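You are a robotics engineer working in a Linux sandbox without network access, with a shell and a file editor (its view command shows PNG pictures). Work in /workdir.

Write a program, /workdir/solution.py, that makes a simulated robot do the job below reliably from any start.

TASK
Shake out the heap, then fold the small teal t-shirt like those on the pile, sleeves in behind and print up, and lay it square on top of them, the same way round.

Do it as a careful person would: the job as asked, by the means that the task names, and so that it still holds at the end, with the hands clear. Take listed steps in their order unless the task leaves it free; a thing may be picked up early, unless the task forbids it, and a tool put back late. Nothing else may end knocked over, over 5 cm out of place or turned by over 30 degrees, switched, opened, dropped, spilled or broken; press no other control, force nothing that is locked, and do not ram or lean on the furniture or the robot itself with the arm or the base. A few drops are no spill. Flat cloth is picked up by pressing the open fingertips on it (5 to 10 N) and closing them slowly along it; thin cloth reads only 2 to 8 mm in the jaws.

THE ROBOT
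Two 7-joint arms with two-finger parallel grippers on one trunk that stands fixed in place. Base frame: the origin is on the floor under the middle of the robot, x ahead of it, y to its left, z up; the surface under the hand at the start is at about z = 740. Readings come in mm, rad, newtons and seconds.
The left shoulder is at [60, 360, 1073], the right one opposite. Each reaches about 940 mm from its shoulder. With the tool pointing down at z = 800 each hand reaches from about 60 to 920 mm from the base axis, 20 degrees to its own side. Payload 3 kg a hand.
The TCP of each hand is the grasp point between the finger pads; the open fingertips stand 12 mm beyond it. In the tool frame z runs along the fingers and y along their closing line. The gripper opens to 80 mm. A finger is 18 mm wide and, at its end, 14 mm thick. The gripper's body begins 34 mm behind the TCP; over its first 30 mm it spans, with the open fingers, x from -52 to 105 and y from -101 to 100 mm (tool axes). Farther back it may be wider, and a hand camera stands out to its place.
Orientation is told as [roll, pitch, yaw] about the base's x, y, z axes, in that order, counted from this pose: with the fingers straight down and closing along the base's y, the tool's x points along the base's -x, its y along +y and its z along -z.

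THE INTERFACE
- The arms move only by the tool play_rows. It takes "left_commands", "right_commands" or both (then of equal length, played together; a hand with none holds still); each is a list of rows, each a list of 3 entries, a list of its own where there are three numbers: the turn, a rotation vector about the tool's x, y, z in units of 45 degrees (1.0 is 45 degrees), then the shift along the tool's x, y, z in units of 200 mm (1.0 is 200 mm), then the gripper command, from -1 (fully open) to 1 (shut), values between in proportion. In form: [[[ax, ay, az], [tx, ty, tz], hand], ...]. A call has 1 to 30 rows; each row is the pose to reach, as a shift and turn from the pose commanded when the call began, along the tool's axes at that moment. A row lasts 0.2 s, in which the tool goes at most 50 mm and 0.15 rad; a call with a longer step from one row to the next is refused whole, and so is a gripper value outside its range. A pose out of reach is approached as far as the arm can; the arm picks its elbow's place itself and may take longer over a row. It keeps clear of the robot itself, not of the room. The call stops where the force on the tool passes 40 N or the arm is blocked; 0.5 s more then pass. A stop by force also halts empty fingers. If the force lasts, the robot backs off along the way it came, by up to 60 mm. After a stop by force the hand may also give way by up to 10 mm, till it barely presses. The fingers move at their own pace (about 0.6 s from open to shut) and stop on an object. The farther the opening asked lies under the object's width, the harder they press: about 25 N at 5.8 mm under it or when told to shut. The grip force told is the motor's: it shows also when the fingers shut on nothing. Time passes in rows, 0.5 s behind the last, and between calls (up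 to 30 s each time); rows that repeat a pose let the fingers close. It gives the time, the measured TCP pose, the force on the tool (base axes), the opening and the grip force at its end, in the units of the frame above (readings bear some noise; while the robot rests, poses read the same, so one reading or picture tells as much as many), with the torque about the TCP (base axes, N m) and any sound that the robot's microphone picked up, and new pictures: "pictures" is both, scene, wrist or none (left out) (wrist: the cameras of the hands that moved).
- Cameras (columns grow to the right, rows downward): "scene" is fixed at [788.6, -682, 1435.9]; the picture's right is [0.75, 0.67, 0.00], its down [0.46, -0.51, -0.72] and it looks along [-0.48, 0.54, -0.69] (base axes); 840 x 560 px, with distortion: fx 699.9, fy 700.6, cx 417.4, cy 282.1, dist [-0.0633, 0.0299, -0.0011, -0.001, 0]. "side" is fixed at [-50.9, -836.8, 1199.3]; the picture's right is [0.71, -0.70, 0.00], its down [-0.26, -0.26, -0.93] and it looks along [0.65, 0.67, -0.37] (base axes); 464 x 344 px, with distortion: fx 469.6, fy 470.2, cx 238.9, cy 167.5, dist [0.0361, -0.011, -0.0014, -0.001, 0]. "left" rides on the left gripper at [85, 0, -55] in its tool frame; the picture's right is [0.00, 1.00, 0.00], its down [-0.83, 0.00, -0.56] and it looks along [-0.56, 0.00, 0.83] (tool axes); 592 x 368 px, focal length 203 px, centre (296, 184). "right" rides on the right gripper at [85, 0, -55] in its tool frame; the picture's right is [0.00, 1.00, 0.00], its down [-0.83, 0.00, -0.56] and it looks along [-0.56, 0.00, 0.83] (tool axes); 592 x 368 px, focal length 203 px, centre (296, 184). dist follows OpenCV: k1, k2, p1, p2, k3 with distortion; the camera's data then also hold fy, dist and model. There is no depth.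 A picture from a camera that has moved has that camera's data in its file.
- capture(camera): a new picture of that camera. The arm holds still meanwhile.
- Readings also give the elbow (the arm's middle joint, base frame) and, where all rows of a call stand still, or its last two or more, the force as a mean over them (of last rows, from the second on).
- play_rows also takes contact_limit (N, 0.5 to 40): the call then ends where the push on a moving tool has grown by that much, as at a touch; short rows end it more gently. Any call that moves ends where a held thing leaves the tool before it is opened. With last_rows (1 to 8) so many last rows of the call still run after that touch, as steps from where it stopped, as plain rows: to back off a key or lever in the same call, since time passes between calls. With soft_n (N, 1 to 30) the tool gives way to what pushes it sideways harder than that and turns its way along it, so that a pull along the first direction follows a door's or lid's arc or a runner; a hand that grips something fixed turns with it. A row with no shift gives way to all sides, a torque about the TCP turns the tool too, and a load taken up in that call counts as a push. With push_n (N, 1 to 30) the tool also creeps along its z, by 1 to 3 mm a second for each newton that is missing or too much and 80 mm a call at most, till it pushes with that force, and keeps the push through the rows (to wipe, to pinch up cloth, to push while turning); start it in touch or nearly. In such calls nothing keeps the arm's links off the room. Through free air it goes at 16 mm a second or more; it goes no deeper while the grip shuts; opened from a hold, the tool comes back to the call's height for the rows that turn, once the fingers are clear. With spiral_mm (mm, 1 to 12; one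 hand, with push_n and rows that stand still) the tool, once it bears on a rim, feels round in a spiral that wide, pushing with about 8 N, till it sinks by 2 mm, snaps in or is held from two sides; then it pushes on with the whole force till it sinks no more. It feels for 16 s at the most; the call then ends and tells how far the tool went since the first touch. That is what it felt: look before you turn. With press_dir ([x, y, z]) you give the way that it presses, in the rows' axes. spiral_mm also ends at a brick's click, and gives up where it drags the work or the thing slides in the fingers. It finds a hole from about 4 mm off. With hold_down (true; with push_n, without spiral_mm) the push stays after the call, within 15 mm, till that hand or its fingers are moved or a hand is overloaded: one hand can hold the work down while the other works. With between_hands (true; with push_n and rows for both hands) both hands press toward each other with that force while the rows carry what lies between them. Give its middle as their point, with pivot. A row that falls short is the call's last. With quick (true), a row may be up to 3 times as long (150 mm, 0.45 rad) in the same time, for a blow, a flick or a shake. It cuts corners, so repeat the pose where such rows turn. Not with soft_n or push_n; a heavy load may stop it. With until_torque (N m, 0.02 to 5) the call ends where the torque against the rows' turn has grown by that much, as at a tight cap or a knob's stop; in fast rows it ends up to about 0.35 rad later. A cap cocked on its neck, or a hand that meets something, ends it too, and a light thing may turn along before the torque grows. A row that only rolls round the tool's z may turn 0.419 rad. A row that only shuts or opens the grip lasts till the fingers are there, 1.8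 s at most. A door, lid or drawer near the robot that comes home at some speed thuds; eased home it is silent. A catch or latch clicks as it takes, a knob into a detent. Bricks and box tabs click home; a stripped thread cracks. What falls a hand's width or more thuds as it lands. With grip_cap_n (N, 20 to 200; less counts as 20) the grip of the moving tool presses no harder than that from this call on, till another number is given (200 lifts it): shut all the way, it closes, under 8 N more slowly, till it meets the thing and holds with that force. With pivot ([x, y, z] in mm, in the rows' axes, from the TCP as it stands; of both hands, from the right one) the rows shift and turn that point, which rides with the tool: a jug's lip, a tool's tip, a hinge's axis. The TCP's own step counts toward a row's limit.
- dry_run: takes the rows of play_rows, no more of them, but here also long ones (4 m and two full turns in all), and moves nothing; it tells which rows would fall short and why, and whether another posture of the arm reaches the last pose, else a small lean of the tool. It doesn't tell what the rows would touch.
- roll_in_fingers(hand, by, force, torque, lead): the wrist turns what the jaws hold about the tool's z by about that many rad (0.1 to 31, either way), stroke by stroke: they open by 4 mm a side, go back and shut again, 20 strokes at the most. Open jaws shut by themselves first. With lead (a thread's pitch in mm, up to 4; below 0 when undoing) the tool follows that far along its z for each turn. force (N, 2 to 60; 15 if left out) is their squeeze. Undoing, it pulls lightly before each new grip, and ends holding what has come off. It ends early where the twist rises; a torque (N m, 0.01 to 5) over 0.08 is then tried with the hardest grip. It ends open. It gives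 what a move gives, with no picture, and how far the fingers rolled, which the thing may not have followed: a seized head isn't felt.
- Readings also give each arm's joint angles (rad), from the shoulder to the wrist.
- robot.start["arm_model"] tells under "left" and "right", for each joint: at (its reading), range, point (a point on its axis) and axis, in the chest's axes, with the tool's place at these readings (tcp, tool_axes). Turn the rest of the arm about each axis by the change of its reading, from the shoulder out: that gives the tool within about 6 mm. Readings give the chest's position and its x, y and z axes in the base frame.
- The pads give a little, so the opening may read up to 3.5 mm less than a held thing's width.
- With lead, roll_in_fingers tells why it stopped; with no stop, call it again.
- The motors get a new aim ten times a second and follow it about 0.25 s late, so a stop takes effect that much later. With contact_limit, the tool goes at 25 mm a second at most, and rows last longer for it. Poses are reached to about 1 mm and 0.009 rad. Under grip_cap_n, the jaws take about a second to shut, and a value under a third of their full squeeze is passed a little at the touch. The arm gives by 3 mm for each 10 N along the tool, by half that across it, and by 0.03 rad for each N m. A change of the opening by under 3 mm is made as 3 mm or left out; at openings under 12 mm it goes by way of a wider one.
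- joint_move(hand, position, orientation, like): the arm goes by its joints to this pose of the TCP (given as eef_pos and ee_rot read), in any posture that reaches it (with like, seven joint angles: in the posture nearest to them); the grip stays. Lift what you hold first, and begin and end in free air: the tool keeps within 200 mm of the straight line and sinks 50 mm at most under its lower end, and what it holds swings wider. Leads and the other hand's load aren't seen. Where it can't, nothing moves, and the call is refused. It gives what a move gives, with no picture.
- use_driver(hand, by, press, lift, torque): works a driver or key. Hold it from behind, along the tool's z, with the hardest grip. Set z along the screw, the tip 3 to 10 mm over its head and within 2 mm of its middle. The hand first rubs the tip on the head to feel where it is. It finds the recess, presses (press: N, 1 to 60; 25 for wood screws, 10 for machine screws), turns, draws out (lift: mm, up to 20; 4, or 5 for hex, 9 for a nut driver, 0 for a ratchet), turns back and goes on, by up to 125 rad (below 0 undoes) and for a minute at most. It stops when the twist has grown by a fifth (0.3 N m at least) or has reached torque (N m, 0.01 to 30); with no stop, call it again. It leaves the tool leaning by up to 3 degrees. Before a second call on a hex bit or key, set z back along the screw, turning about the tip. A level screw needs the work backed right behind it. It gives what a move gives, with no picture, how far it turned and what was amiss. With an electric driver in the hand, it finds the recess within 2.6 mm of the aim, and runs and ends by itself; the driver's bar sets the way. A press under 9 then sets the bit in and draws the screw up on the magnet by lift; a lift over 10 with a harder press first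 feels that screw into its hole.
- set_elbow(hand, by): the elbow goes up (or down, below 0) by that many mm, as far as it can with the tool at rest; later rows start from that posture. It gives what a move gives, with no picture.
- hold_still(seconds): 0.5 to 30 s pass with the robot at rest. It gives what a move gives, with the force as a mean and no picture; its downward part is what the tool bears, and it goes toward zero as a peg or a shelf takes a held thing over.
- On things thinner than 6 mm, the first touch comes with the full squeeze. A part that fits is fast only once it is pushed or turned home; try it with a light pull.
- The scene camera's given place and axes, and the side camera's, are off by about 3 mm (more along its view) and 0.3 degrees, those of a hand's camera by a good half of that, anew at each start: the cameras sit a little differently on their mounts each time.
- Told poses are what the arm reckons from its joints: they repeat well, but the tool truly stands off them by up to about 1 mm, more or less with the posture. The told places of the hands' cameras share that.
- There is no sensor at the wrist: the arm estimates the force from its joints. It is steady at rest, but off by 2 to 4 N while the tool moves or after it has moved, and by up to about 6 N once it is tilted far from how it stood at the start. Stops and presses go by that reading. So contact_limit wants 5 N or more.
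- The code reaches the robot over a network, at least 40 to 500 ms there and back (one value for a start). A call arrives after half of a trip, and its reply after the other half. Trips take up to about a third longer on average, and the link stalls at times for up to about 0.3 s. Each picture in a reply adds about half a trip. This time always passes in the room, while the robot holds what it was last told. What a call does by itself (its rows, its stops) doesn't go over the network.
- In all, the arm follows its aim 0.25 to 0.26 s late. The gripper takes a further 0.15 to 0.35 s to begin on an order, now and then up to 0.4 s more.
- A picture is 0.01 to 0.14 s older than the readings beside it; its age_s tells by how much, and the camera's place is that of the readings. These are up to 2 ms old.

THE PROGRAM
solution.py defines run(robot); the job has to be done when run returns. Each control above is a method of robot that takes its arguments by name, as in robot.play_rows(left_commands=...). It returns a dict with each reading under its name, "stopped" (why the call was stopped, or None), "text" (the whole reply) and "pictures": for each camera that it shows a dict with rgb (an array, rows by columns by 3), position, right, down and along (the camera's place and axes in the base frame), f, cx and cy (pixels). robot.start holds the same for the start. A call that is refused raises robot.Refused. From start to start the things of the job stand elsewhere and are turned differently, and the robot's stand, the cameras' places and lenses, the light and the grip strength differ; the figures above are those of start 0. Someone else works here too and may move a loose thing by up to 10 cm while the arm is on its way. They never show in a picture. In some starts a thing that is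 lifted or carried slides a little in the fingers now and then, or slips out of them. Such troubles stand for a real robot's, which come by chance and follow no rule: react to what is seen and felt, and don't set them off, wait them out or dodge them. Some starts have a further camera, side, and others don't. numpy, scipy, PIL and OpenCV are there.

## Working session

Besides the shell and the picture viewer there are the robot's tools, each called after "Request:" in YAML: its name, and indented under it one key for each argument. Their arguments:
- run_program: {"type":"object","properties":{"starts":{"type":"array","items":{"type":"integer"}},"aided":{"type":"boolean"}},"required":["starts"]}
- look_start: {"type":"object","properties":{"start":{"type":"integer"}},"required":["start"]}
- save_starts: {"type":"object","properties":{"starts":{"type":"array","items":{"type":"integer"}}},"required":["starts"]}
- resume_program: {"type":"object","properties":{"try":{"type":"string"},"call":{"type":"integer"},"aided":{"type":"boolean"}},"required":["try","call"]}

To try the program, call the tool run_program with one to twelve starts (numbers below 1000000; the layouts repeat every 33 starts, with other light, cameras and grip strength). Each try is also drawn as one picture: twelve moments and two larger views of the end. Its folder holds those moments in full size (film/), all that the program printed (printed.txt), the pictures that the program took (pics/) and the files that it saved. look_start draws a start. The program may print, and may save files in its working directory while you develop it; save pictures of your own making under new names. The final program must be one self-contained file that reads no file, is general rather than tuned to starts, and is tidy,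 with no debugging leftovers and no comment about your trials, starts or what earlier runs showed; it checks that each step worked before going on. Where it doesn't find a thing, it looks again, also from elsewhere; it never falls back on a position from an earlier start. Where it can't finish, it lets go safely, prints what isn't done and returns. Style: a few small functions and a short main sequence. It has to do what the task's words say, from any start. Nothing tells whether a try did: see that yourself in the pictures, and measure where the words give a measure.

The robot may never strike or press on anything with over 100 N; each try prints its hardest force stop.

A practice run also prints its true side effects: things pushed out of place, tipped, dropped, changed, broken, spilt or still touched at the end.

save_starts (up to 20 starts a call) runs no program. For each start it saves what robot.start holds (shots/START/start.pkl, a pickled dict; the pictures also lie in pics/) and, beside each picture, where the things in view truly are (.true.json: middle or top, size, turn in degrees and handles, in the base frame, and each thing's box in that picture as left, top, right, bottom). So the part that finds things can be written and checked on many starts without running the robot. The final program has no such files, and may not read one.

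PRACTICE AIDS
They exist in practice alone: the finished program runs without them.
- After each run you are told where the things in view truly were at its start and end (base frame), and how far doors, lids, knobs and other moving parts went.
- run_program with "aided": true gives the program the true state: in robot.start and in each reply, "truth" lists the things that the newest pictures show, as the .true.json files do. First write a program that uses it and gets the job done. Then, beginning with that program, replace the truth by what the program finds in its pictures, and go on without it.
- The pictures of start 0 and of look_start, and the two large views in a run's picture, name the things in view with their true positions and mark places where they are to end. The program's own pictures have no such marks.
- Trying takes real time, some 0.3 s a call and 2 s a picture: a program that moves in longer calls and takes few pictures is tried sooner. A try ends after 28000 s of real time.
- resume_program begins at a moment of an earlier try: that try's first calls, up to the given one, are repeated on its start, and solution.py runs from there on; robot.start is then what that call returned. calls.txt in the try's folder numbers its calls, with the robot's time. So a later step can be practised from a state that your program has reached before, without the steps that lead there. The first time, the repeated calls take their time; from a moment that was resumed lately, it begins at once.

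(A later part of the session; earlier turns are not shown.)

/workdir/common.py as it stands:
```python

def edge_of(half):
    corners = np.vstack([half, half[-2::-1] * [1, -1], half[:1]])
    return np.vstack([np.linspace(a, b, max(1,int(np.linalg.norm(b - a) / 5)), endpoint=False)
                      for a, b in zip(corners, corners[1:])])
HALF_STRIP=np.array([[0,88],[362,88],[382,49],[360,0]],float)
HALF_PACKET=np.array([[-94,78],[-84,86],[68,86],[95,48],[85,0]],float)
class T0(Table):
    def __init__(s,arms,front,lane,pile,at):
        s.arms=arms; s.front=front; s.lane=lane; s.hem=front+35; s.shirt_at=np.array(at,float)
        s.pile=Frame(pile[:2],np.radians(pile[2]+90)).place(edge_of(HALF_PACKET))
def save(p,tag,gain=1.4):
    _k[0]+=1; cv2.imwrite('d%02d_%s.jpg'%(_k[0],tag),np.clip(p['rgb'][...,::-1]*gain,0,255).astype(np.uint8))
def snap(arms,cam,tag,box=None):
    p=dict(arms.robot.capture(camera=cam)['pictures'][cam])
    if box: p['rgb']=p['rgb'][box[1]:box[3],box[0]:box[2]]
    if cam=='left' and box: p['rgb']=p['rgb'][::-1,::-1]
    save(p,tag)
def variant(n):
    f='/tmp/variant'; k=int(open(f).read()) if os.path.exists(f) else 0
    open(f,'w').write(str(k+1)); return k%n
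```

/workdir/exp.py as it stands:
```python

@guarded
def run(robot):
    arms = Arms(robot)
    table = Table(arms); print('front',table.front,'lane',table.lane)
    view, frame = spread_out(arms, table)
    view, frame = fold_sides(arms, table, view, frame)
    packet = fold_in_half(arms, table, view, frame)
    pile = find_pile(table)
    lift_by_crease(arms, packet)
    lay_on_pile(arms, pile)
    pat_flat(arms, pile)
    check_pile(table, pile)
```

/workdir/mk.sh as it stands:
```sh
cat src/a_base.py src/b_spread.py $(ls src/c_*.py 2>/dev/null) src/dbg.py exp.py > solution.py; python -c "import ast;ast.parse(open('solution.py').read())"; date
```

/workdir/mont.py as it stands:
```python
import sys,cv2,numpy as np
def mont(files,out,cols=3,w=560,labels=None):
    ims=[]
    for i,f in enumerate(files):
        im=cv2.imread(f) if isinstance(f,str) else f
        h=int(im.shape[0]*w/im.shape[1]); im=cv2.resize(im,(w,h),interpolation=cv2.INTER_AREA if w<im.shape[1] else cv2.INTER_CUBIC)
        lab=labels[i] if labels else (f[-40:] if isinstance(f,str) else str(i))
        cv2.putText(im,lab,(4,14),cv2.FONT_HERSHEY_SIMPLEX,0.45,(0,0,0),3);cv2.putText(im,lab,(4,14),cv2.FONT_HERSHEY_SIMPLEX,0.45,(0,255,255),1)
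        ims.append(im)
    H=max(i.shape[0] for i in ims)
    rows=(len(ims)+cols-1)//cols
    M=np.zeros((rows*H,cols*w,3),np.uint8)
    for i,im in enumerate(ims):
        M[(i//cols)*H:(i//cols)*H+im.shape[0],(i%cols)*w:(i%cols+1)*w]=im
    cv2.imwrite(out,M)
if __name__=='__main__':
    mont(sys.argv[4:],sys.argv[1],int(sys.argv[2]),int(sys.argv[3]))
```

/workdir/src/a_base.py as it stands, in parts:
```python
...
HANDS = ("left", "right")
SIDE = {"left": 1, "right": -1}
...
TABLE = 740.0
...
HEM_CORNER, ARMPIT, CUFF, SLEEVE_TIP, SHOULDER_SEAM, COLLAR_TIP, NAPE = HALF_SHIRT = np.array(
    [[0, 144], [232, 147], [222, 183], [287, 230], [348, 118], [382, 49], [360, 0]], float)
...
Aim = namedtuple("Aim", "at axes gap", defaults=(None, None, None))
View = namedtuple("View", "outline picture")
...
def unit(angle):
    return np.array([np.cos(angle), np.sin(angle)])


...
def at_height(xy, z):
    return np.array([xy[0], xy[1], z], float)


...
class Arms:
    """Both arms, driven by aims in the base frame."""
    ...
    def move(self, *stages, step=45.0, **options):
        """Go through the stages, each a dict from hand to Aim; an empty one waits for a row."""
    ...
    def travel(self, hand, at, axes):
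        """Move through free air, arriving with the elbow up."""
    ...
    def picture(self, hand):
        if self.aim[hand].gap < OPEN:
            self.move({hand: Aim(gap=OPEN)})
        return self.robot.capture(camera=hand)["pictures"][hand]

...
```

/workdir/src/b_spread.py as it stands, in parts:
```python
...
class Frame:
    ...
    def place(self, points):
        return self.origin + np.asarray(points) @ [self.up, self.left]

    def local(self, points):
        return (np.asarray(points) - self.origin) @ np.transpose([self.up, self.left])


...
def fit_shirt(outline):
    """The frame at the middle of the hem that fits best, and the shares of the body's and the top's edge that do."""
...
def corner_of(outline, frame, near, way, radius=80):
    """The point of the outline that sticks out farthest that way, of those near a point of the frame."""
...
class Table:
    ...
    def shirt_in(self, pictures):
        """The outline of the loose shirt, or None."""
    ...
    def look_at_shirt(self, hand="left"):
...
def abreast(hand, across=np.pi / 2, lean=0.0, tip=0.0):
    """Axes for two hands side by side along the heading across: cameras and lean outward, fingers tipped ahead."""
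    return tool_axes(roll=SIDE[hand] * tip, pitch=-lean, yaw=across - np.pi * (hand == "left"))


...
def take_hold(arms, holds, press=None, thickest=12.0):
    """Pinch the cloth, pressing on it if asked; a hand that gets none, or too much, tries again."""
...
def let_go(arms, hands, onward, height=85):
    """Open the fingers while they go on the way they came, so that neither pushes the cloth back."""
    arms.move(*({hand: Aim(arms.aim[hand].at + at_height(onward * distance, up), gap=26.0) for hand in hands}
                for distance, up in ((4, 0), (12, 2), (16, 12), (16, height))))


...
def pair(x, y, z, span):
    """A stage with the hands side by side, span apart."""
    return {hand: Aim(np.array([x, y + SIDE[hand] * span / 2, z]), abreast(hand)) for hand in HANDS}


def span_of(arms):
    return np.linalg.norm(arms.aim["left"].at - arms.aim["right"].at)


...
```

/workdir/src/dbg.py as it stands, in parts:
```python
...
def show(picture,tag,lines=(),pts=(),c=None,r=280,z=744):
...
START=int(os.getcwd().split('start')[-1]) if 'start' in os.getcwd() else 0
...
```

Request:
run_program:
  starts: [100,101,102,103,104,105,106,107,108,109,110,111]
  aided: true

```text
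start 100: the program ran to its end; ended at 84 s after 42 calls; force stops 0; side effects: none; picture: runs/056_start100/film.png
truly, at the start (base frame, mm): small teal t-shirt middle [639.0, -127.0, 774.0], its own corners (two of the hem, then the upper outer ends) [[740.0, -111.0, 743.0], [649.0, -93.0, 741.0], [582.0, -46.0, 744.0], [658.0, -227.0, 741.0]], the middle of its top edge [539.0, -153.0, 751.0], 23% lying open; folded teal t-shirt middle [667.0, -420.0, 774.0], turned -77.0 degrees; folded teal t-shirt middle [671.0, -410.0, 754.0], turned -79.0 degrees; shirt board middle [671.0, -415.0, 742.0], turned -78.0 degrees
truly, at the end (base frame, mm): small teal t-shirt middle [575.0, 5.0, 728.0], its own corners (two of the hem, then the upper outer ends) [[476.0, -134.0, 621.0], [474.0, 136.0, 622.0], [625.0, 159.0, 741.0], [632.0, -138.0, 741.0]], the middle of its top edge [737.0, 8.0, 742.0], 67% lying open
  [3] t=3 top 856.0 open 0.23
front 398.0 lane 4.0
grip {'left': 2.8, 'right': 3.0}
span 429 [2.8, 3.0]
  [27] t=48 top 764.0 open 0.66
lay 0.99 0.0 [476.  -8.]
grip {'left': 0.0, 'right': 0.0}
grip {'left': 2.3, 'right': 2.3}
  [42] t=84 top 780.0 open 0.67
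flat 0.76 0.0
FAIL Setback('the shirt does not lie flat') ['spread_out'] call 42

start 101: the program ran to its end; ended at 83 s after 41 calls; force stops 1, the hardest at 40 N; side effects: none; picture: runs/056_start101/film.png
truly, at the start (base frame, mm): small teal t-shirt middle [627.0, -49.0, 774.0], its own corners (two of the hem, then the upper outer ends) [[723.0, -16.0, 743.0], [631.0, -14.0, 741.0], [557.0, 23.0, 744.0], [661.0, -145.0, 741.0]], the middle of its top edge [532.0, -90.0, 751.0], 23% lying open; folded teal t-shirt middle [575.0, -331.0, 774.0], turned -109.0 degrees; folded teal t-shirt middle [579.0, -328.0, 754.0], turned -111.0 degrees; shirt board middle [581.0, -329.0, 742.0], turned -110.0 degrees
truly, at the end (base frame, mm): small teal t-shirt middle [547.0, 101.0, 745.0], its own corners (two of the hem, then the upper outer ends) [[355.0, -49.0, 742.0], [350.0, 225.0, 743.0], [621.0, 248.0, 741.0], [625.0, -51.0, 748.0]], the middle of its top edge [724.0, 109.0, 742.0], 94% lying open
  [3] t=3 top 856.0 open 0.23
front 328.0 lane 91.0
grip {'left': 2.7, 'right': 2.7}
span 429 [2.7, 2.7]
  [27] t=52 top 771.0 open 0.69
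lay 0.99 0.0 [384.  82.]
grip {'left': 3.8, 'right': 3.4}
  [39] t=80 top 772.0 open 0.94
flat 1.0 1.0
REFUSED right [361. 232. 850.]
  [40] STOP stopped in row 7 (left hand): the force on the tool passed its limit at 40 N (the readings are from after the 
  [40] right hand out of reach, approached as far as the arm can row 7 (row 7: the arm would meet the other arm; short by 13.0 mm and 0.017 rad)
FAIL Setback('stopped in row 7 (left hand): the force on the tool passed its limit at 40 N (the readings are from after the stop) (hand on the other arm); the commanded pose is now the measured one') ['fold_sides', 'fold_side', 'travel', 'move'] call 40

start 102: the program ran to its end; ended at 76 s after 35 calls; force stops 0; side effects: none; picture: runs/056_start102/film.png
truly, at the start (base frame, mm): small teal t-shirt middle [492.0, -82.0, 774.0], its own corners (two of the hem, then the upper outer ends) [[594.0, -73.0, 743.0], [504.0, -48.0, 741.0], [441.0, 4.0, 744.0], [503.0, -183.0, 741.0]], the middle of its top edge [391.0, -100.0, 751.0], 23% lying open; folded teal t-shirt middle [557.0, -368.0, 774.0], turned -72.0 degrees; folded teal t-shirt middle [560.0, -358.0, 754.0], turned -75.0 degrees; shirt board middle [560.0, -363.0, 742.0], turned -73.0 degrees; flowered tea towel middle [804.0, -440.0, 761.0], its own corners [[924.0, -444.0, 741.0], [842.0, -389.0, 741.0], [688.0, -489.0, 741.0], [772.0, -387.0, 768.0]], 17% lying open; gift tray middle [872.0, 215.0, 755.0], turned -90.0 degrees
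truly, at the end (base frame, mm): small teal t-shirt middle [454.0, 55.0, 745.0], its own corners (two of the hem, then the upper outer ends) [[256.0, -91.0, 749.0], [258.0, 195.0, 745.0], [527.0, 225.0, 741.0], [533.0, -98.0, 741.0]], the middle of its top edge [631.0, 58.0, 742.0], 95% lying open; folded teal t-shirt middle [560.0, -358.0, 754.0], turned -75.0 degrees; folded teal t-shirt middle [557.0, -368.0, 774.0], turned -72.0 degrees; shirt board middle [560.0, -363.0, 742.0], turned -73.0 degrees
  [3] t=4 top 856.0 open 0.23
front 227.0 lane 55.0
grip {'left': 3.5, 'right': 3.5}
span 428 [3.5, 3.5]
  [27] t=52 top 766.0 open 0.7
lay 1.0 0.0 [270.  49.]
grip {'left': 2.7, 'right': 2.0}
  [35] left hand out of reach, approached as far as the arm can row 4 (row 4: joint 4 at its end (1 is at the shoulder); short by 21.0 mm and 0.017 rad)
FAIL Setback('a hand did not get where it should') ['spread_out', 'draw_out_by_hem', 'let_go', 'move'] call 35

start 103: the program ran to its end; ended at 118 s after 58 calls; force stops 0; side effects: eid tee is still touched; picture: runs/056_start103/film.png
truly, at the start (base frame, mm): small teal t-shirt middle [725.0, -239.0, 774.0], its own corners (two of the hem, then the upper outer ends) [[824.0, -214.0, 743.0], [732.0, -204.0, 741.0], [661.0, -163.0, 744.0], [753.0, -337.0, 741.0]], the middle of its top edge [628.0, -274.0, 751.0], 23% lying open; folded teal t-shirt middle [632.0, -472.0, 774.0], turned -98.0 degrees; folded teal t-shirt middle [637.0, -468.0, 754.0], turned -101.0 degrees; shirt board middle [638.0, -469.0, 742.0], turned -100.0 degrees
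truly, at the end (base frame, mm): small teal t-shirt middle [665.0, 11.0, 753.0], its own corners (two of the hem, then the upper outer ends) [[472.0, -54.0, 777.0], [473.0, 52.0, 750.0], [759.0, 71.0, 763.0], [748.0, -16.0, 802.0]], the middle of its top edge [839.0, 20.0, 742.0], 53% lying open; gift tray middle [1122.0, 65.0, 755.0], turned -90.0 degrees; wooden greeting tag middle [1024.0, 315.0, 769.0], turned -90.0 degrees; folded teal t-shirt middle [637.0, -468.0, 754.0], turned -101.0 degrees; folded teal t-shirt middle [632.0, -472.0, 774.0], turned -98.0 degrees; shirt board middle [638.0, -469.0, 742.0], turned -100.0 degrees; cream basket middle [1132.0, -245.0, 785.0], turned -90.0 degrees
  [3] t=3 top 856.0 open 0.23
front 465.0 lane 0.0
grip {'left': 3.5, 'right': 3.1}
span 429 [3.5, 3.1]
  [27] t=49 top 766.0 open 0.67
lay 0.99 0.0 [527. -10.]
grip {'left': 2.8, 'right': 3.1}
  [39] t=78 top 779.0 open 0.91
flat 1.0 1.0
REFUSED left [754. 181. 850.]
side left left [283. 167.] [ 17. 134.]
grip {'left': 2.4, 'right': 2.8}
  [51] t=101 top 772.0 open 0.74
   widths [85 85 87 87 82 80 79]
side right right [ 283. -191.] [  17. -132.]
grip {'right': 2.4, 'left': 3.5}
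  [57] left hand out of reach, approached as far as the arm can row 6 (row 6: the arm would meet the other arm; short by 8.0 mm and 0.017 rad)
FAIL Setback('a hand did not get where it should') ['fold_sides', 'fold_side', 'swing_over', 'move'] call 57

start 104: the program ran to its end; ended at 244 s after 107 calls; force stops 0; side effects: none; picture: runs/056_start104/film.png
truly, at the start (base frame, mm): small teal t-shirt middle [572.0, -291.0, 774.0], its own corners (two of the hem, then the upper outer ends) [[672.0, -272.0, 743.0], [581.0, -257.0, 741.0], [513.0, -211.0, 744.0], [593.0, -391.0, 741.0]], the middle of its top edge [473.0, -320.0, 751.0], 23% lying open; wooden greeting tag middle [874.0, 265.0, 769.0], turned -90.0 degrees; folded teal t-shirt middle [626.0, -581.0, 774.0], turned -99.0 degrees; gift tray middle [972.0, 15.0, 755.0], turned -90.0 degrees
truly, at the end (base frame, mm): small teal t-shirt middle [621.0, -578.0, 797.0], its own corners (two of the hem, then the upper outer ends) [[731.0, -555.0, 790.0], [715.0, -635.0, 791.0], [617.0, -630.0, 794.0], [616.0, -546.0, 801.0]], the middle of its top edge [713.0, -594.0, 786.0], 26% lying open; folded teal t-shirt middle [626.0, -582.0, 774.0], turned -99.0 degrees; folded teal t-shirt middle [631.0, -578.0, 754.0], turned -102.0 degrees; shirt board middle [632.0, -579.0, 742.0], turned -100.0 degrees; flowered tea towel middle [904.0, -641.0, 760.0], its own corners [[1024.0, -644.0, 741.0], [943.0, -588.0, 741.0], [788.0, -688.0, 741.0], [873.0, -587.0, 769.0]], 17% lying open
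  [3] t=3 top 856.0 open 0.23
front 329.0 lane 0.0
grip {'left': 3.5, 'right': 2.8}
span 431 [3.5, 2.8]
  [27] t=57 top 763.0 open 0.7
lay 1.0 0.0 [388.  -6.]
grip {'left': 2.8, 'right': 2.5}
  [39] t=89 top 771.0 open 0.95
flat 1.0 1.0
side left right [283. 171.] [ 17. 133.]
grip {'right': 4.0, 'left': 2.2}
  [51] t=112 top 778.0 open 0.75
   widths [87 86 83 80 77 75 74]
side right left [ 283. -181.] [  17. -135.]
grip {'left': 3.0, 'right': 2.5}
  [63] t=134 top 785.0 open 0.52
   widths [93 92 88 85 80 77 75]
strip 79 389
grip {'left': 2.8, 'right': 2.5}
  [75] t=170 top 782.0 open 0.28
packet 83 201 0.91
pile [ 624. -580.] -103 1751 [-56.   3.]
grip {'right': 7.8}
  [107] t=244 top 817.0 open 0.26
end [-90. -85.] [111.  85.] 1733 [-42.   8.]

start 105: the program ran to its end; ended at 92 s after 45 calls; force stops 0; side effects: none; picture: runs/056_start105/film.png
truly, at the start (base frame, mm): small teal t-shirt middle [497.0, -69.0, 774.0], its own corners (two of the hem, then the upper outer ends) [[592.0, -32.0, 743.0], [500.0, -34.0, 741.0], [424.0, -1.0, 744.0], [536.0, -163.0, 741.0]], the middle of its top edge [405.0, -115.0, 751.0], 23% lying open; folded teal t-shirt middle [402.0, -331.0, 774.0], turned -76.0 degrees; folded teal t-shirt middle [406.0, -322.0, 754.0], turned -79.0 degrees; gift tray middle [872.0, 215.0, 755.0], turned -90.0 degrees; shirt board middle [406.0, -327.0, 742.0], turned -77.0 degrees; flowered tea towel middle [804.0, -441.0, 760.0], its own corners [[924.0, -444.0, 741.0], [842.0, -389.0, 741.0], [687.0, -489.0, 741.0], [773.0, -388.0, 769.0]], 17% lying open; wooden greeting tag middle [774.0, 465.0, 769.0], turned -90.0 degrees; cream basket middle [882.0, -95.0, 785.0], turned -90.0 degrees; long-stemmed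 paper rose middle [957.0, 405.0, 799.0], turned -90.0 degrees
truly, at the end (base frame, mm): small teal t-shirt middle [452.0, 95.0, 744.0], its own corners (two of the hem, then the upper outer ends) [[265.0, -40.0, 747.0], [252.0, 235.0, 753.0], [550.0, 232.0, 741.0], [550.0, -41.0, 741.0]], the middle of its top edge [629.0, 99.0, 742.0], 93% lying open; wooden greeting tag middle [774.0, 465.0, 769.0], turned -90.0 degrees; gift tray middle [872.0, 215.0, 755.0], turned -90.0 degrees; posy block middle [862.0, 465.0, 766.0], turned -90.0 degrees; posy board middle [872.0, 465.0, 756.0], turned -90.0 degrees; long-stemmed paper rose middle [957.0, 405.0, 799.0], turned -90.0 degrees
  [4] t=5 top 856.0 open 0.23
front 227.0 lane 88.0
grip {'left': 2.6, 'right': 3.4}
span 430 [2.6, 3.4]
  [29] t=54 top 763.0 open 0.71
lay 1.0 0.0 [268.  78.]
grip {'left': 1.9, 'right': 2.4}
  [41] t=86 top 763.0 open 0.93
flat 1.0 1.0
REFUSED right [533. 260. 850.]
REFUSED left [267. 229. 850.]
  [43] left hand out of reach, approached as far as the arm can row 10 (row 10: the arm would meet the other arm; short by 32.0 mm and 0.052 rad)
FAIL Setback('a hand did not get where it should') ['fold_sides', 'fold_side', 'travel', 'move'] call 43

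start 106: the program ran to its end; ended at 84 s after 39 calls; force stops 0; side effects: none; picture: runs/056_start106/film.png
truly, at the start (base frame, mm): small teal t-shirt middle [688.0, -91.0, 774.0], its own corners (two of the hem, then the upper outer ends) [[787.0, -65.0, 743.0], [695.0, -56.0, 741.0], [624.0, -15.0, 744.0], [716.0, -188.0, 745.0]], the middle of its top edge [591.0, -126.0, 751.0], 23% lying open; folded teal t-shirt middle [602.0, -294.0, 774.0], turned -84.0 degrees; folded teal t-shirt middle [608.0, -286.0, 754.0], turned -87.0 degrees; shirt board middle [607.0, -290.0, 742.0], turned -85.0 degrees
truly, at the end (base frame, mm): small teal t-shirt middle [583.0, 138.0, 741.0], its own corners (two of the hem, then the upper outer ends) [[417.0, -20.0, 712.0], [421.0, 247.0, 687.0], [649.0, 279.0, 741.0], [670.0, -22.0, 741.0]], the middle of its top edge [758.0, 159.0, 742.0], 86% lying open
  [3] t=4 top 856.0 open 0.23
front 382.0 lane 120.0
grip {'left': 2.7, 'right': 3.6}
span 429 [2.7, 3.4]
  [27] t=53 top 763.0 open 0.69
lay 0.98 0.0 [443. 118.]
grip {'left': 4.6, 'right': 2.9}
  [39] t=84 top 771.0 open 0.86
flat 0.97 0.0
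FAIL Setback('the shirt does not lie flat') ['spread_out'] call 39

start 107: the program ran to its end; ended at 224 s after 107 calls; force stops 0; side effects: none; picture: runs/056_start107/film.png
truly, at the start (base frame, mm): small teal t-shirt middle [468.0, -481.0, 774.0], its own corners (two of the hem, then the upper outer ends) [[564.0, -445.0, 743.0], [471.0, -446.0, 741.0], [396.0, -412.0, 744.0], [506.0, -575.0, 741.0]], the middle of its top edge [376.0, -526.0, 751.0], 23% lying open; folded teal t-shirt middle [424.0, -776.0, 774.0], turned -122.0 degrees; folded teal t-shirt middle [426.0, -772.0, 754.0], turned -125.0 degrees; shirt board middle [431.0, -776.0, 742.0], turned -124.0 degrees; wooden greeting tag middle [774.0, 65.0, 769.0], turned -90.0 degrees
truly, at the end (base frame, mm): small teal t-shirt middle [424.0, -774.0, 798.0], its own corners (two of the hem, then the upper outer ends) [[517.0, -800.0, 788.0], [477.0, -849.0, 790.0], [412.0, -816.0, 795.0], [396.0, -773.0, 795.0]], the middle of its top edge [511.0, -834.0, 782.0], 26% lying open; folded teal t-shirt middle [425.0, -777.0, 774.0], turned -122.0 degrees; folded teal t-shirt middle [426.0, -772.0, 754.0], turned -125.0 degrees; shirt board middle [431.0, -776.0, 742.0], turned -124.0 degrees; flowered tea towel middle [805.0, -841.0, 760.0], its own corners [[924.0, -844.0, 741.0], [843.0, -788.0, 741.0], [688.0, -888.0, 741.0], [773.0, -787.0, 769.0]], 17% lying open
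  [3] t=3 top 856.0 open 0.23
front 228.0 lane -124.0
grip {'left': 2.9, 'right': 2.3}
span 430 [2.9, 2.3]
  [27] t=48 top 765.0 open 0.7
lay 1.0 0.0 [ 276. -118.]
grip {'left': 2.6, 'right': 1.8}
  [39] t=82 top 773.0 open 0.95
flat 1.0 1.0
side left right [283. 167.] [ 17. 137.]
grip {'right': 4.2, 'left': 2.6}
  [51] t=102 top 783.0 open 0.71
   widths [76 78 78 78 73 71 70]
side right right [ 283. -194.] [  17. -139.]
grip {'right': 2.9, 'left': 2.6}
  [63] t=124 top 784.0 open 0.5
   widths [88 87 86 85 84 82 82]
strip 78 394
grip {'left': 3.6, 'right': 2.6}
  [75] t=156 top 779.0 open 0.28
packet 83 210 0.92
pile [ 419. -776.] -125 1507 [-56.   5.]
grip {'right': 6.5}
  [107] t=224 top 822.0 open 0.26
end [-90. -84.] [113.  80.] 1533 [-31.   9.]

start 108: the program ran to its end; ended at 226 s after 108 calls; force stops 0; side effects: none; picture: runs/056_start108/film.png
truly, at the start (base frame, mm): small teal t-shirt middle [493.0, -446.0, 774.0], its own corners (two of the hem, then the upper outer ends) [[588.0, -407.0, 743.0], [495.0, -410.0, 741.0], [419.0, -379.0, 744.0], [534.0, -539.0, 741.0]], the middle of its top edge [402.0, -493.0, 751.0], 23% lying open; folded teal t-shirt middle [606.0, -715.0, 774.0], turned -79.0 degrees; folded teal t-shirt middle [611.0, -706.0, 754.0], turned -82.0 degrees; shirt board middle [611.0, -711.0, 742.0], turned -80.0 degrees; wooden greeting tag middle [824.0, 115.0, 769.0], turned -90.0 degrees
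truly, at the end (base frame, mm): small teal t-shirt middle [600.0, -719.0, 796.0], its own corners (two of the hem, then the upper outer ends) [[693.0, -641.0, 788.0], [691.0, -730.0, 791.0], [588.0, -760.0, 793.0], [591.0, -691.0, 792.0]], the middle of its top edge [706.0, -717.0, 786.0], 28% lying open; folded teal t-shirt middle [607.0, -716.0, 774.0], turned -79.0 degrees; folded teal t-shirt middle [611.0, -706.0, 754.0], turned -82.0 degrees; shirt board middle [611.0, -711.0, 742.0], turned -80.0 degrees; flowered tea towel middle [855.0, -790.0, 761.0], its own corners [[974.0, -794.0, 741.0], [892.0, -739.0, 741.0], [738.0, -838.0, 741.0], [824.0, -737.0, 768.0]], 17% lying open
  [3] t=3 top 856.0 open 0.23
front 280.0 lane -70.0
  [14] t=20 top 855.0 open 0.23
  [15] t=20 top 856.0 open 0.23
grip {'left': 2.3, 'right': 3.0}
span 429 [2.3, 3.0]
  [27] t=52 top 765.0 open 0.71
lay 1.0 0.0 [328. -75.]
grip {'left': 2.3, 'right': 2.3}
  [39] t=83 top 771.0 open 0.93
flat 1.0 1.0
side left right [283. 166.] [ 17. 137.]
grip {'right': 4.0, 'left': 2.3}
  [51] t=104 top 779.0 open 0.73
   widths [85 86 84 79 76 73 72]
side right right [ 283. -186.] [  17. -138.]
grip {'right': 2.5, 'left': 2.3}
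  [63] t=125 top 785.0 open 0.51
   widths [94 92 91 88 84 81 80]
strip 81 391
grip {'left': 3.0, 'right': 2.5}
  [76] t=158 top 781.0 open 0.29
packet 86 206 0.94
pile [ 605. -715.] -81 1651 [-57.   6.]
grip {'right': 5.5}
  [108] t=226 top 817.0 open 0.28
end [-95. -87.] [113.  86.] 1677 [-40.   7.]

start 109: the program ran to its end; ended at 245 s after 107 calls; force stops 0; side effects: none; picture: runs/056_start109/film.png
truly, at the start (base frame, mm): small teal t-shirt middle [446.0, -111.0, 774.0], its own corners (two of the hem, then the upper outer ends) [[546.0, -90.0, 743.0], [454.0, -77.0, 741.0], [385.0, -32.0, 744.0], [469.0, -210.0, 741.0]], the middle of its top edge [347.0, -141.0, 751.0], 23% lying open; folded teal t-shirt middle [517.0, -422.0, 774.0], turned -87.0 degrees; folded teal t-shirt middle [523.0, -417.0, 754.0], turned -90.0 degrees; shirt board middle [522.0, -418.0, 742.0], turned -89.0 degrees
truly, at the end (base frame, mm): small teal t-shirt middle [509.0, -423.0, 796.0], its own corners (two of the hem, then the upper outer ends) [[619.0, -366.0, 794.0], [612.0, -471.0, 791.0], [504.0, -473.0, 793.0], [518.0, -386.0, 795.0]], the middle of its top edge [602.0, -434.0, 791.0], 27% lying open; folded teal t-shirt middle [518.0, -422.0, 774.0], turned -87.0 degrees; folded teal t-shirt middle [523.0, -417.0, 754.0], turned -90.0 degrees; shirt board middle [522.0, -418.0, 742.0], turned -89.0 degrees; flowered tea towel middle [854.0, -491.0, 760.0], its own corners [[974.0, -494.0, 741.0], [892.0, -438.0, 741.0], [738.0, -538.0, 741.0], [823.0, -437.0, 769.0]], 17% lying open
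  [3] t=4 top 856.0 open 0.23
front 275.0 lane 0.0
grip {'left': 2.7, 'right': 2.5}
span 432 [2.5, 2.5]
  [27] t=55 top 763.0 open 0.71
lay 1.0 0.0 [324.  -7.]
grip {'left': 2.5, 'right': 2.5}
  [39] t=86 top 772.0 open 0.91
flat 1.0 1.0
side left right [283. 166.] [ 17. 138.]
grip {'right': 4.4, 'left': 2.5}
  [51] t=110 top 778.0 open 0.72
   widths [80 80 79 78 76 75 73]
side right left [ 283. -186.] [  17. -136.]
grip {'left': 2.9, 'right': 2.7}
  [63] t=133 top 783.0 open 0.51
   widths [88 89 88 85 84 82 83]
strip 79 393
  [66] STOP stopped in row 26 (left hand): the arm was blocked (arm near the other arm); the commanded pose is now the mea
grip {'left': 2.3, 'right': 2.9}
  [75] t=167 top 782.0 open 0.27
packet 83 203 0.94
pile [ 516. -420.] -90 1574 [-56.   5.]
grip {'right': 7.4}
  [107] t=244 top 817.0 open 0.27
end [-97. -84.] [103.  84.] 1534 [-49.   9.]

start 110: the program ran to its end; ended at 88 s after 41 calls; force stops 1, the hardest at 40 N; side effects: none; picture: runs/056_start110/film.png
truly, at the start (base frame, mm): small teal t-shirt middle [497.0, -75.0, 774.0], its own corners (two of the hem, then the upper outer ends) [[589.0, -32.0, 743.0], [497.0, -39.0, 741.0], [420.0, -11.0, 744.0], [541.0, -166.0, 741.0]], the middle of its top edge [407.0, -126.0, 751.0], 23% lying open; folded teal t-shirt middle [522.0, -322.0, 774.0], turned -111.0 degrees; folded teal t-shirt middle [526.0, -320.0, 754.0], turned -114.0 degrees; shirt board middle [529.0, -321.0, 742.0], turned -112.0 degrees
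truly, at the end (base frame, mm): small teal t-shirt middle [555.0, 111.0, 745.0], its own corners (two of the hem, then the upper outer ends) [[362.0, -22.0, 750.0], [357.0, 237.0, 746.0], [617.0, 271.0, 741.0], [648.0, -39.0, 743.0]], the middle of its top edge [732.0, 120.0, 742.0], 94% lying open
  [3] t=4 top 856.0 open 0.23
front 322.0 lane 102.0
grip {'left': 2.7, 'right': 2.7}
span 428 [2.7, 2.7]
  [27] t=55 top 764.0 open 0.69
lay 1.0 0.0 [370.  97.]
grip {'left': 2.4, 'right': 1.8}
  [39] t=85 top 772.0 open 0.94
flat 1.0 1.0
REFUSED right [365. 240. 850.]
  [40] STOP stopped in row 8 (left hand): the force on the tool passed its limit at 40 N (the readings are from after the 
  [40] right hand out of reach, approached as far as the arm can row 7 (row 7: the arm would meet the other arm; short by 15.0 mm and 0.017 rad)
FAIL Setback('stopped in row 8 (left hand): the force on the tool passed its limit at 40 N (the readings are from after the stop) (hand on the other arm); the commanded pose is now the measured one') ['fold_sides', 'fold_side', 'travel', 'move'] call 40

start 111: the program ran to its end; ended at 54 s after 27 calls; force stops 0; side effects: none; picture: runs/056_start111/film.png
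truly, at the start (base frame, mm): small teal t-shirt middle [616.0, -64.0, 774.0], its own corners (two of the hem, then the upper outer ends) [[711.0, -25.0, 743.0], [618.0, -28.0, 741.0], [542.0, 3.0, 744.0], [656.0, -157.0, 741.0]], the middle of its top edge [524.0, -111.0, 751.0], 23% lying open; folded teal t-shirt middle [583.0, -328.0, 774.0], turned -110.0 degrees; folded teal t-shirt middle [586.0, -325.0, 754.0], turned -113.0 degrees; shirt board middle [589.0, -326.0, 742.0], turned -111.0 degrees
truly, at the end (base frame, mm): small teal t-shirt middle [593.0, 126.0, 754.0], its own corners (two of the hem, then the upper outer ends) [[522.0, 165.0, 742.0], [540.0, 237.0, 749.0], [621.0, 282.0, 752.0], [630.0, -96.0, 742.0]], the middle of its top edge [494.0, 95.0, 769.0], 42% lying open; folded teal t-shirt middle [583.0, -328.0, 774.0], turned -110.0 degrees; folded teal t-shirt middle [586.0, -325.0, 754.0], turned -113.0 degrees; shirt board middle [589.0, -326.0, 742.0], turned -111.0 degrees
  [3] t=4 top 856.0 open 0.23
front 327.0 lane 95.0
  [14] t=23 top 855.0 open 0.23
grip {'left': 2.6, 'right': 3.5}
span 363 [2.6, 3.2]
  [27] t=54 top 805.0 open 0.42
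lay 0.54 0.0 [502.  72.]
FAIL Setback('the shirt does not lie flat') ['spread_out'] call 27
```

```bash
cd /workdir && python mont.py tmp/a.png 6 320 $(for s in 104 107 108 109; do ls runs/056_start$s/d0[345678]*.jpg; done) runs/056_start100/d0[23]*.jpg runs/056_start106/d03*.jpg runs/056_start111/d*.jpg
```

```text
(no output)
```

View /workdir/tmp/a.png

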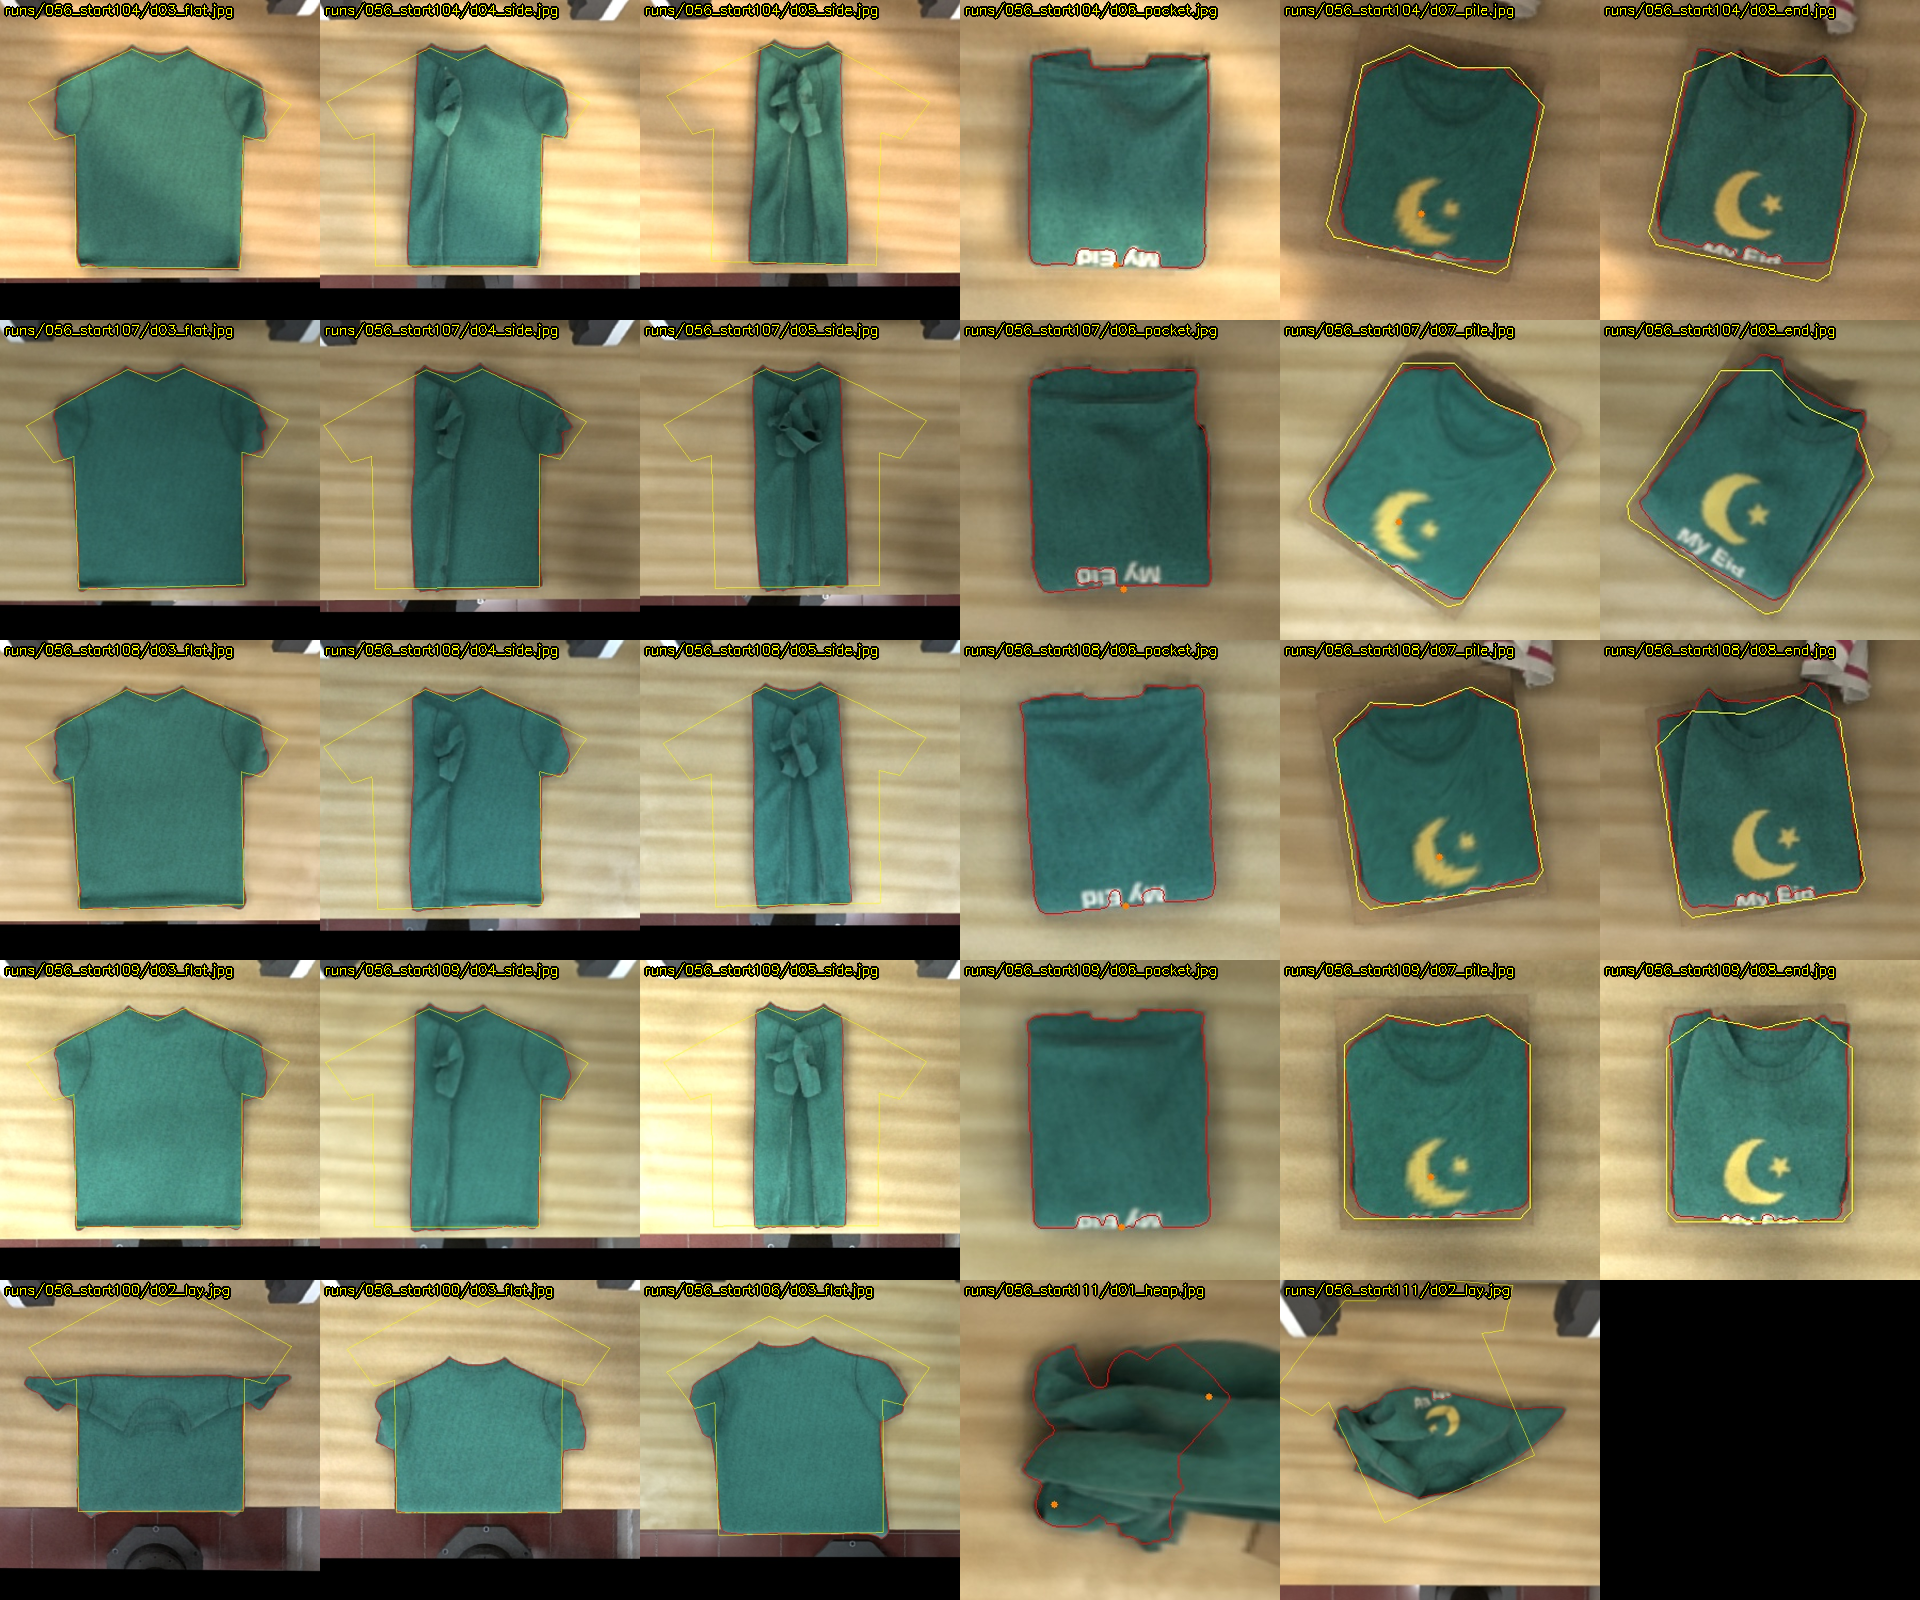

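```bash
cd /workdir && cat common.py > exp.py; cat >> exp.py <<'E'
INFO={0:(229,-131,(430,-768,-86),(410,-140)),16:(473,0,(700,-492,-66),(620,0)),2:(326,92,(575,-331,-109),(490,85)),6:(228,90,(402,-331,-76),(390,85)),32:(325,57,(629,-376,-125),(490,50))}
def page(arms,table,view,frame):
    holds={}
    for hand in HANDS:
        m=np.array([1,SIDE[hand]])
        corner=corner_of(view.outline,frame,HEM_CORNER*m,[-1,1]*m)+[8,-12]*m
        holds[hand]=Aim(at_height(frame.place(corner),TABLE+0.5),abreast(hand,frame.angle+np.pi/2,0.1),36.0)
    for hand in HANDS: arms.travel(hand,at_height(holds[hand].at,860),holds[hand].axes)
    take_hold(arms,holds)
    span=span_of(arms)+4; y=table.lane
    own=frame.local(view.outline); L=own[np.abs(own[:,1])<100,0].max(); cx=frame.place([L,0])[0]; R=L-8
    print('crease',L,cx)
    arms.move(*(pair(cx-R*np.cos(a),y,TABLE+15+R*np.sin(a),span) for a in np.linspace(0,2.0,12)[1:]),{},{})
    snap(arms,'scene','up')
    arms.move(*(pair(cx-(R+e)*np.cos(a),y,TABLE+22+(R)*np.sin(a),span) for a,e in zip(np.linspace(2.0,0,12)[1:],np.linspace(0,15,11))),{})
    let_go(arms,HANDS,-unit(0),40)
    table.shirt_at=np.array([table.hem+190,y])
@guarded
def run(robot):
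    arms=Arms(robot); table=T0(arms,*INFO[START])
    view=View(None,arms.picture('left')); view=view._replace(outline=table.shirt_in([view.picture]))
    frame,body,top=fit_shirt(view.outline)
    page(arms,table,view,frame)
    view = table.look_at_shirt()
    frame, body, top = fit_shirt(view.outline)
    show(view.picture, "flat", [view.outline, frame.place(edge_of(HALF_SHIRT))]); print("flat", round(body, 2), round(top, 2))
E
sh mk.sh
```

```text
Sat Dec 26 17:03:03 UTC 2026
```

Request:
resume_program:
  try: "039_start0"
  call: 25

```text
start 0: the program ran to its end; ended at 78 s after 16 calls; force stops 0; side effects: none; picture: runs/057_start0/film.png
truly, at the start (base frame, mm): small teal t-shirt middle [437.0, -487.0, 774.0], its own corners (two of the hem, then the upper outer ends) [[535.0, -458.0, 743.0], [443.0, -452.0, 741.0], [370.0, -413.0, 744.0], [468.0, -584.0, 741.0]], the middle of its top edge [341.0, -525.0, 751.0], 23% lying open; folded teal t-shirt middle [430.0, -768.0, 774.0], turned -86.0 degrees; folded teal t-shirt middle [436.0, -762.0, 754.0], turned -89.0 degrees; shirt board middle [435.0, -764.0, 742.0], turned -88.0 degrees; wooden greeting tag middle [774.0, 65.0, 769.0], turned -90.0 degrees
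truly, at the end (base frame, mm): small teal t-shirt middle [430.0, -134.0, 746.0], its own corners (two of the hem, then the upper outer ends) [[247.0, -271.0, 744.0], [252.0, -3.0, 751.0], [541.0, 77.0, 745.0], [535.0, -343.0, 744.0]], the middle of its top edge [543.0, -108.0, 751.0], 84% lying open
grip {'left': 2.6, 'right': 2.6}
crease 261.7734242228764 540.6333483447938
flat 1.0 0.12
```

Request:
resume_program:
  try: "039_start2"
  call: 27

```text
start 2: the program ran to its end; ended at 84 s after 16 calls; force stops 0; side effects: none; picture: runs/058_start2/film.png
truly, at the start (base frame, mm): small teal t-shirt middle [627.0, -49.0, 774.0], its own corners (two of the hem, then the upper outer ends) [[723.0, -16.0, 743.0], [631.0, -14.0, 741.0], [557.0, 23.0, 744.0], [661.0, -145.0, 741.0]], the middle of its top edge [532.0, -90.0, 751.0], 23% lying open; folded teal t-shirt middle [575.0, -331.0, 774.0], turned -109.0 degrees; folded teal t-shirt middle [579.0, -328.0, 754.0], turned -111.0 degrees; shirt board middle [581.0, -329.0, 742.0], turned -110.0 degrees
truly, at the end (base frame, mm): small teal t-shirt middle [494.0, 102.0, 743.0], its own corners (two of the hem, then the upper outer ends) [[318.0, -6.0, 748.0], [313.0, 211.0, 740.0], [596.0, 320.0, 744.0], [600.0, -109.0, 748.0]], the middle of its top edge [630.0, 121.0, 742.0], 88% lying open; folded teal t-shirt middle [575.0, -331.0, 774.0], turned -109.0 degrees; folded teal t-shirt middle [579.0, -328.0, 754.0], turned -111.0 degrees; shirt board middle [581.0, -329.0, 742.0], turned -110.0 degrees
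grip {'left': 2.6, 'right': 2.2}
crease 279.6506955021681 627.6831700595042
flat 1.0 0.0
```

```bash
cd /workdir && python mont.py tmp/a.png 4 480 runs/05[78]_*/d*.jpg
```

```text
(no output)
```

View /workdir/tmp/a.png

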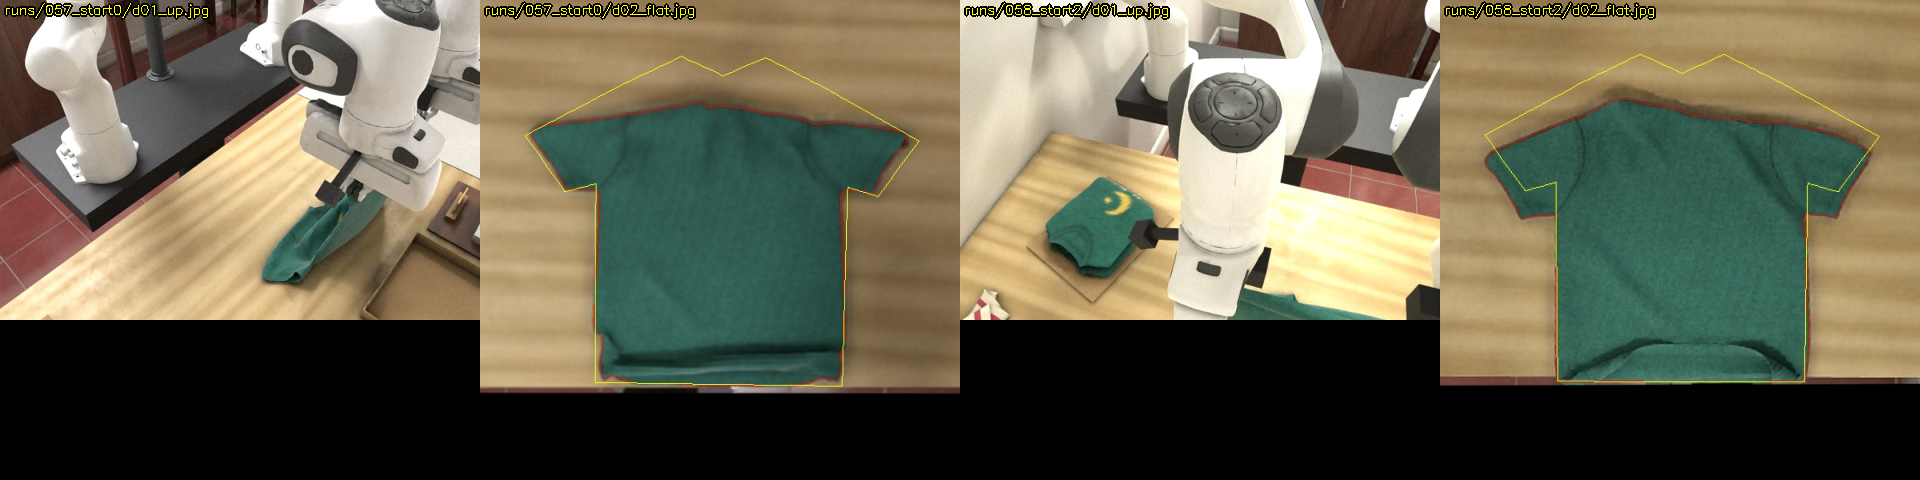

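```bash
cd /workdir && python - <<'E'
s=open('exp.py').read()
a=s.index("    arms.move(*(pair(cx-R*np.cos(a)"); b=s.index("    let_go(arms,HANDS,-unit(0),40)")
s=s[:a]+'''    V=variant(3); dx,h=[(10,-5),(-15,25),(30,-25)][V]; x0=cx-R
    print('V',V)
    arms.move(pair(x0+60,y,TABLE+75,span),pair(cx+dx,y,TABLE+R+h,span),{},{},{},step=35)
    snap(arms,'scene','up'); snap(arms,'right','up')
    arms.move(pair(x0+60,y,TABLE+110,span),pair(x0-20,y,TABLE+22,span),{},step=35)
'''+s[b:]
open('exp.py','w').write(s)
E
echo 0 > /tmp/variant; sh mk.sh
```

```text
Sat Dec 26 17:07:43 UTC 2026
```

Request:
resume_program:
  try: "039_start0"
  call: 25

```text
start 0: the program ran to its end; ended at 76 s after 17 calls; force stops 0; side effects: none; picture: runs/059_start0/film.png
truly, at the start (base frame, mm): small teal t-shirt middle [437.0, -487.0, 774.0], its own corners (two of the hem, then the upper outer ends) [[535.0, -458.0, 743.0], [443.0, -452.0, 741.0], [370.0, -413.0, 744.0], [468.0, -584.0, 741.0]], the middle of its top edge [341.0, -525.0, 751.0], 23% lying open; folded teal t-shirt middle [430.0, -768.0, 774.0], turned -86.0 degrees; folded teal t-shirt middle [436.0, -762.0, 754.0], turned -89.0 degrees; shirt board middle [435.0, -764.0, 742.0], turned -88.0 degrees; wooden greeting tag middle [774.0, 65.0, 769.0], turned -90.0 degrees
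truly, at the end (base frame, mm): small teal t-shirt middle [446.0, -136.0, 745.0], its own corners (two of the hem, then the upper outer ends) [[258.0, -262.0, 744.0], [259.0, -3.0, 750.0], [553.0, 80.0, 746.0], [534.0, -354.0, 748.0]], the middle of its top edge [576.0, -128.0, 742.0], 90% lying open
grip {'left': 2.6, 'right': 2.6}
crease 261.7734242228764 540.6333483447938
V 0
flat 1.0 0.49
```

Request:
resume_program:
  try: "039_start0"
  call: 25

```text
start 0: the program ran to its end; ended at 75 s after 17 calls; force stops 0; side effects: none; picture: runs/060_start0/film.png
truly, at the start (base frame, mm): small teal t-shirt middle [437.0, -487.0, 774.0], its own corners (two of the hem, then the upper outer ends) [[535.0, -458.0, 743.0], [443.0, -452.0, 741.0], [370.0, -413.0, 744.0], [468.0, -584.0, 741.0]], the middle of its top edge [341.0, -525.0, 751.0], 23% lying open; folded teal t-shirt middle [430.0, -768.0, 774.0], turned -86.0 degrees; folded teal t-shirt middle [436.0, -762.0, 754.0], turned -89.0 degrees; shirt board middle [435.0, -764.0, 742.0], turned -88.0 degrees; wooden greeting tag middle [774.0, 65.0, 769.0], turned -90.0 degrees
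truly, at the end (base frame, mm): small teal t-shirt middle [445.0, -134.0, 745.0], its own corners (two of the hem, then the upper outer ends) [[263.0, -263.0, 748.0], [256.0, -1.0, 752.0], [551.0, 85.0, 747.0], [545.0, -354.0, 749.0]], the middle of its top edge [584.0, -122.0, 742.0], 91% lying open
grip {'left': 2.9, 'right': 2.6}
crease 261.7734242228764 540.6333483447938
V 1
flat 1.0 0.62
```

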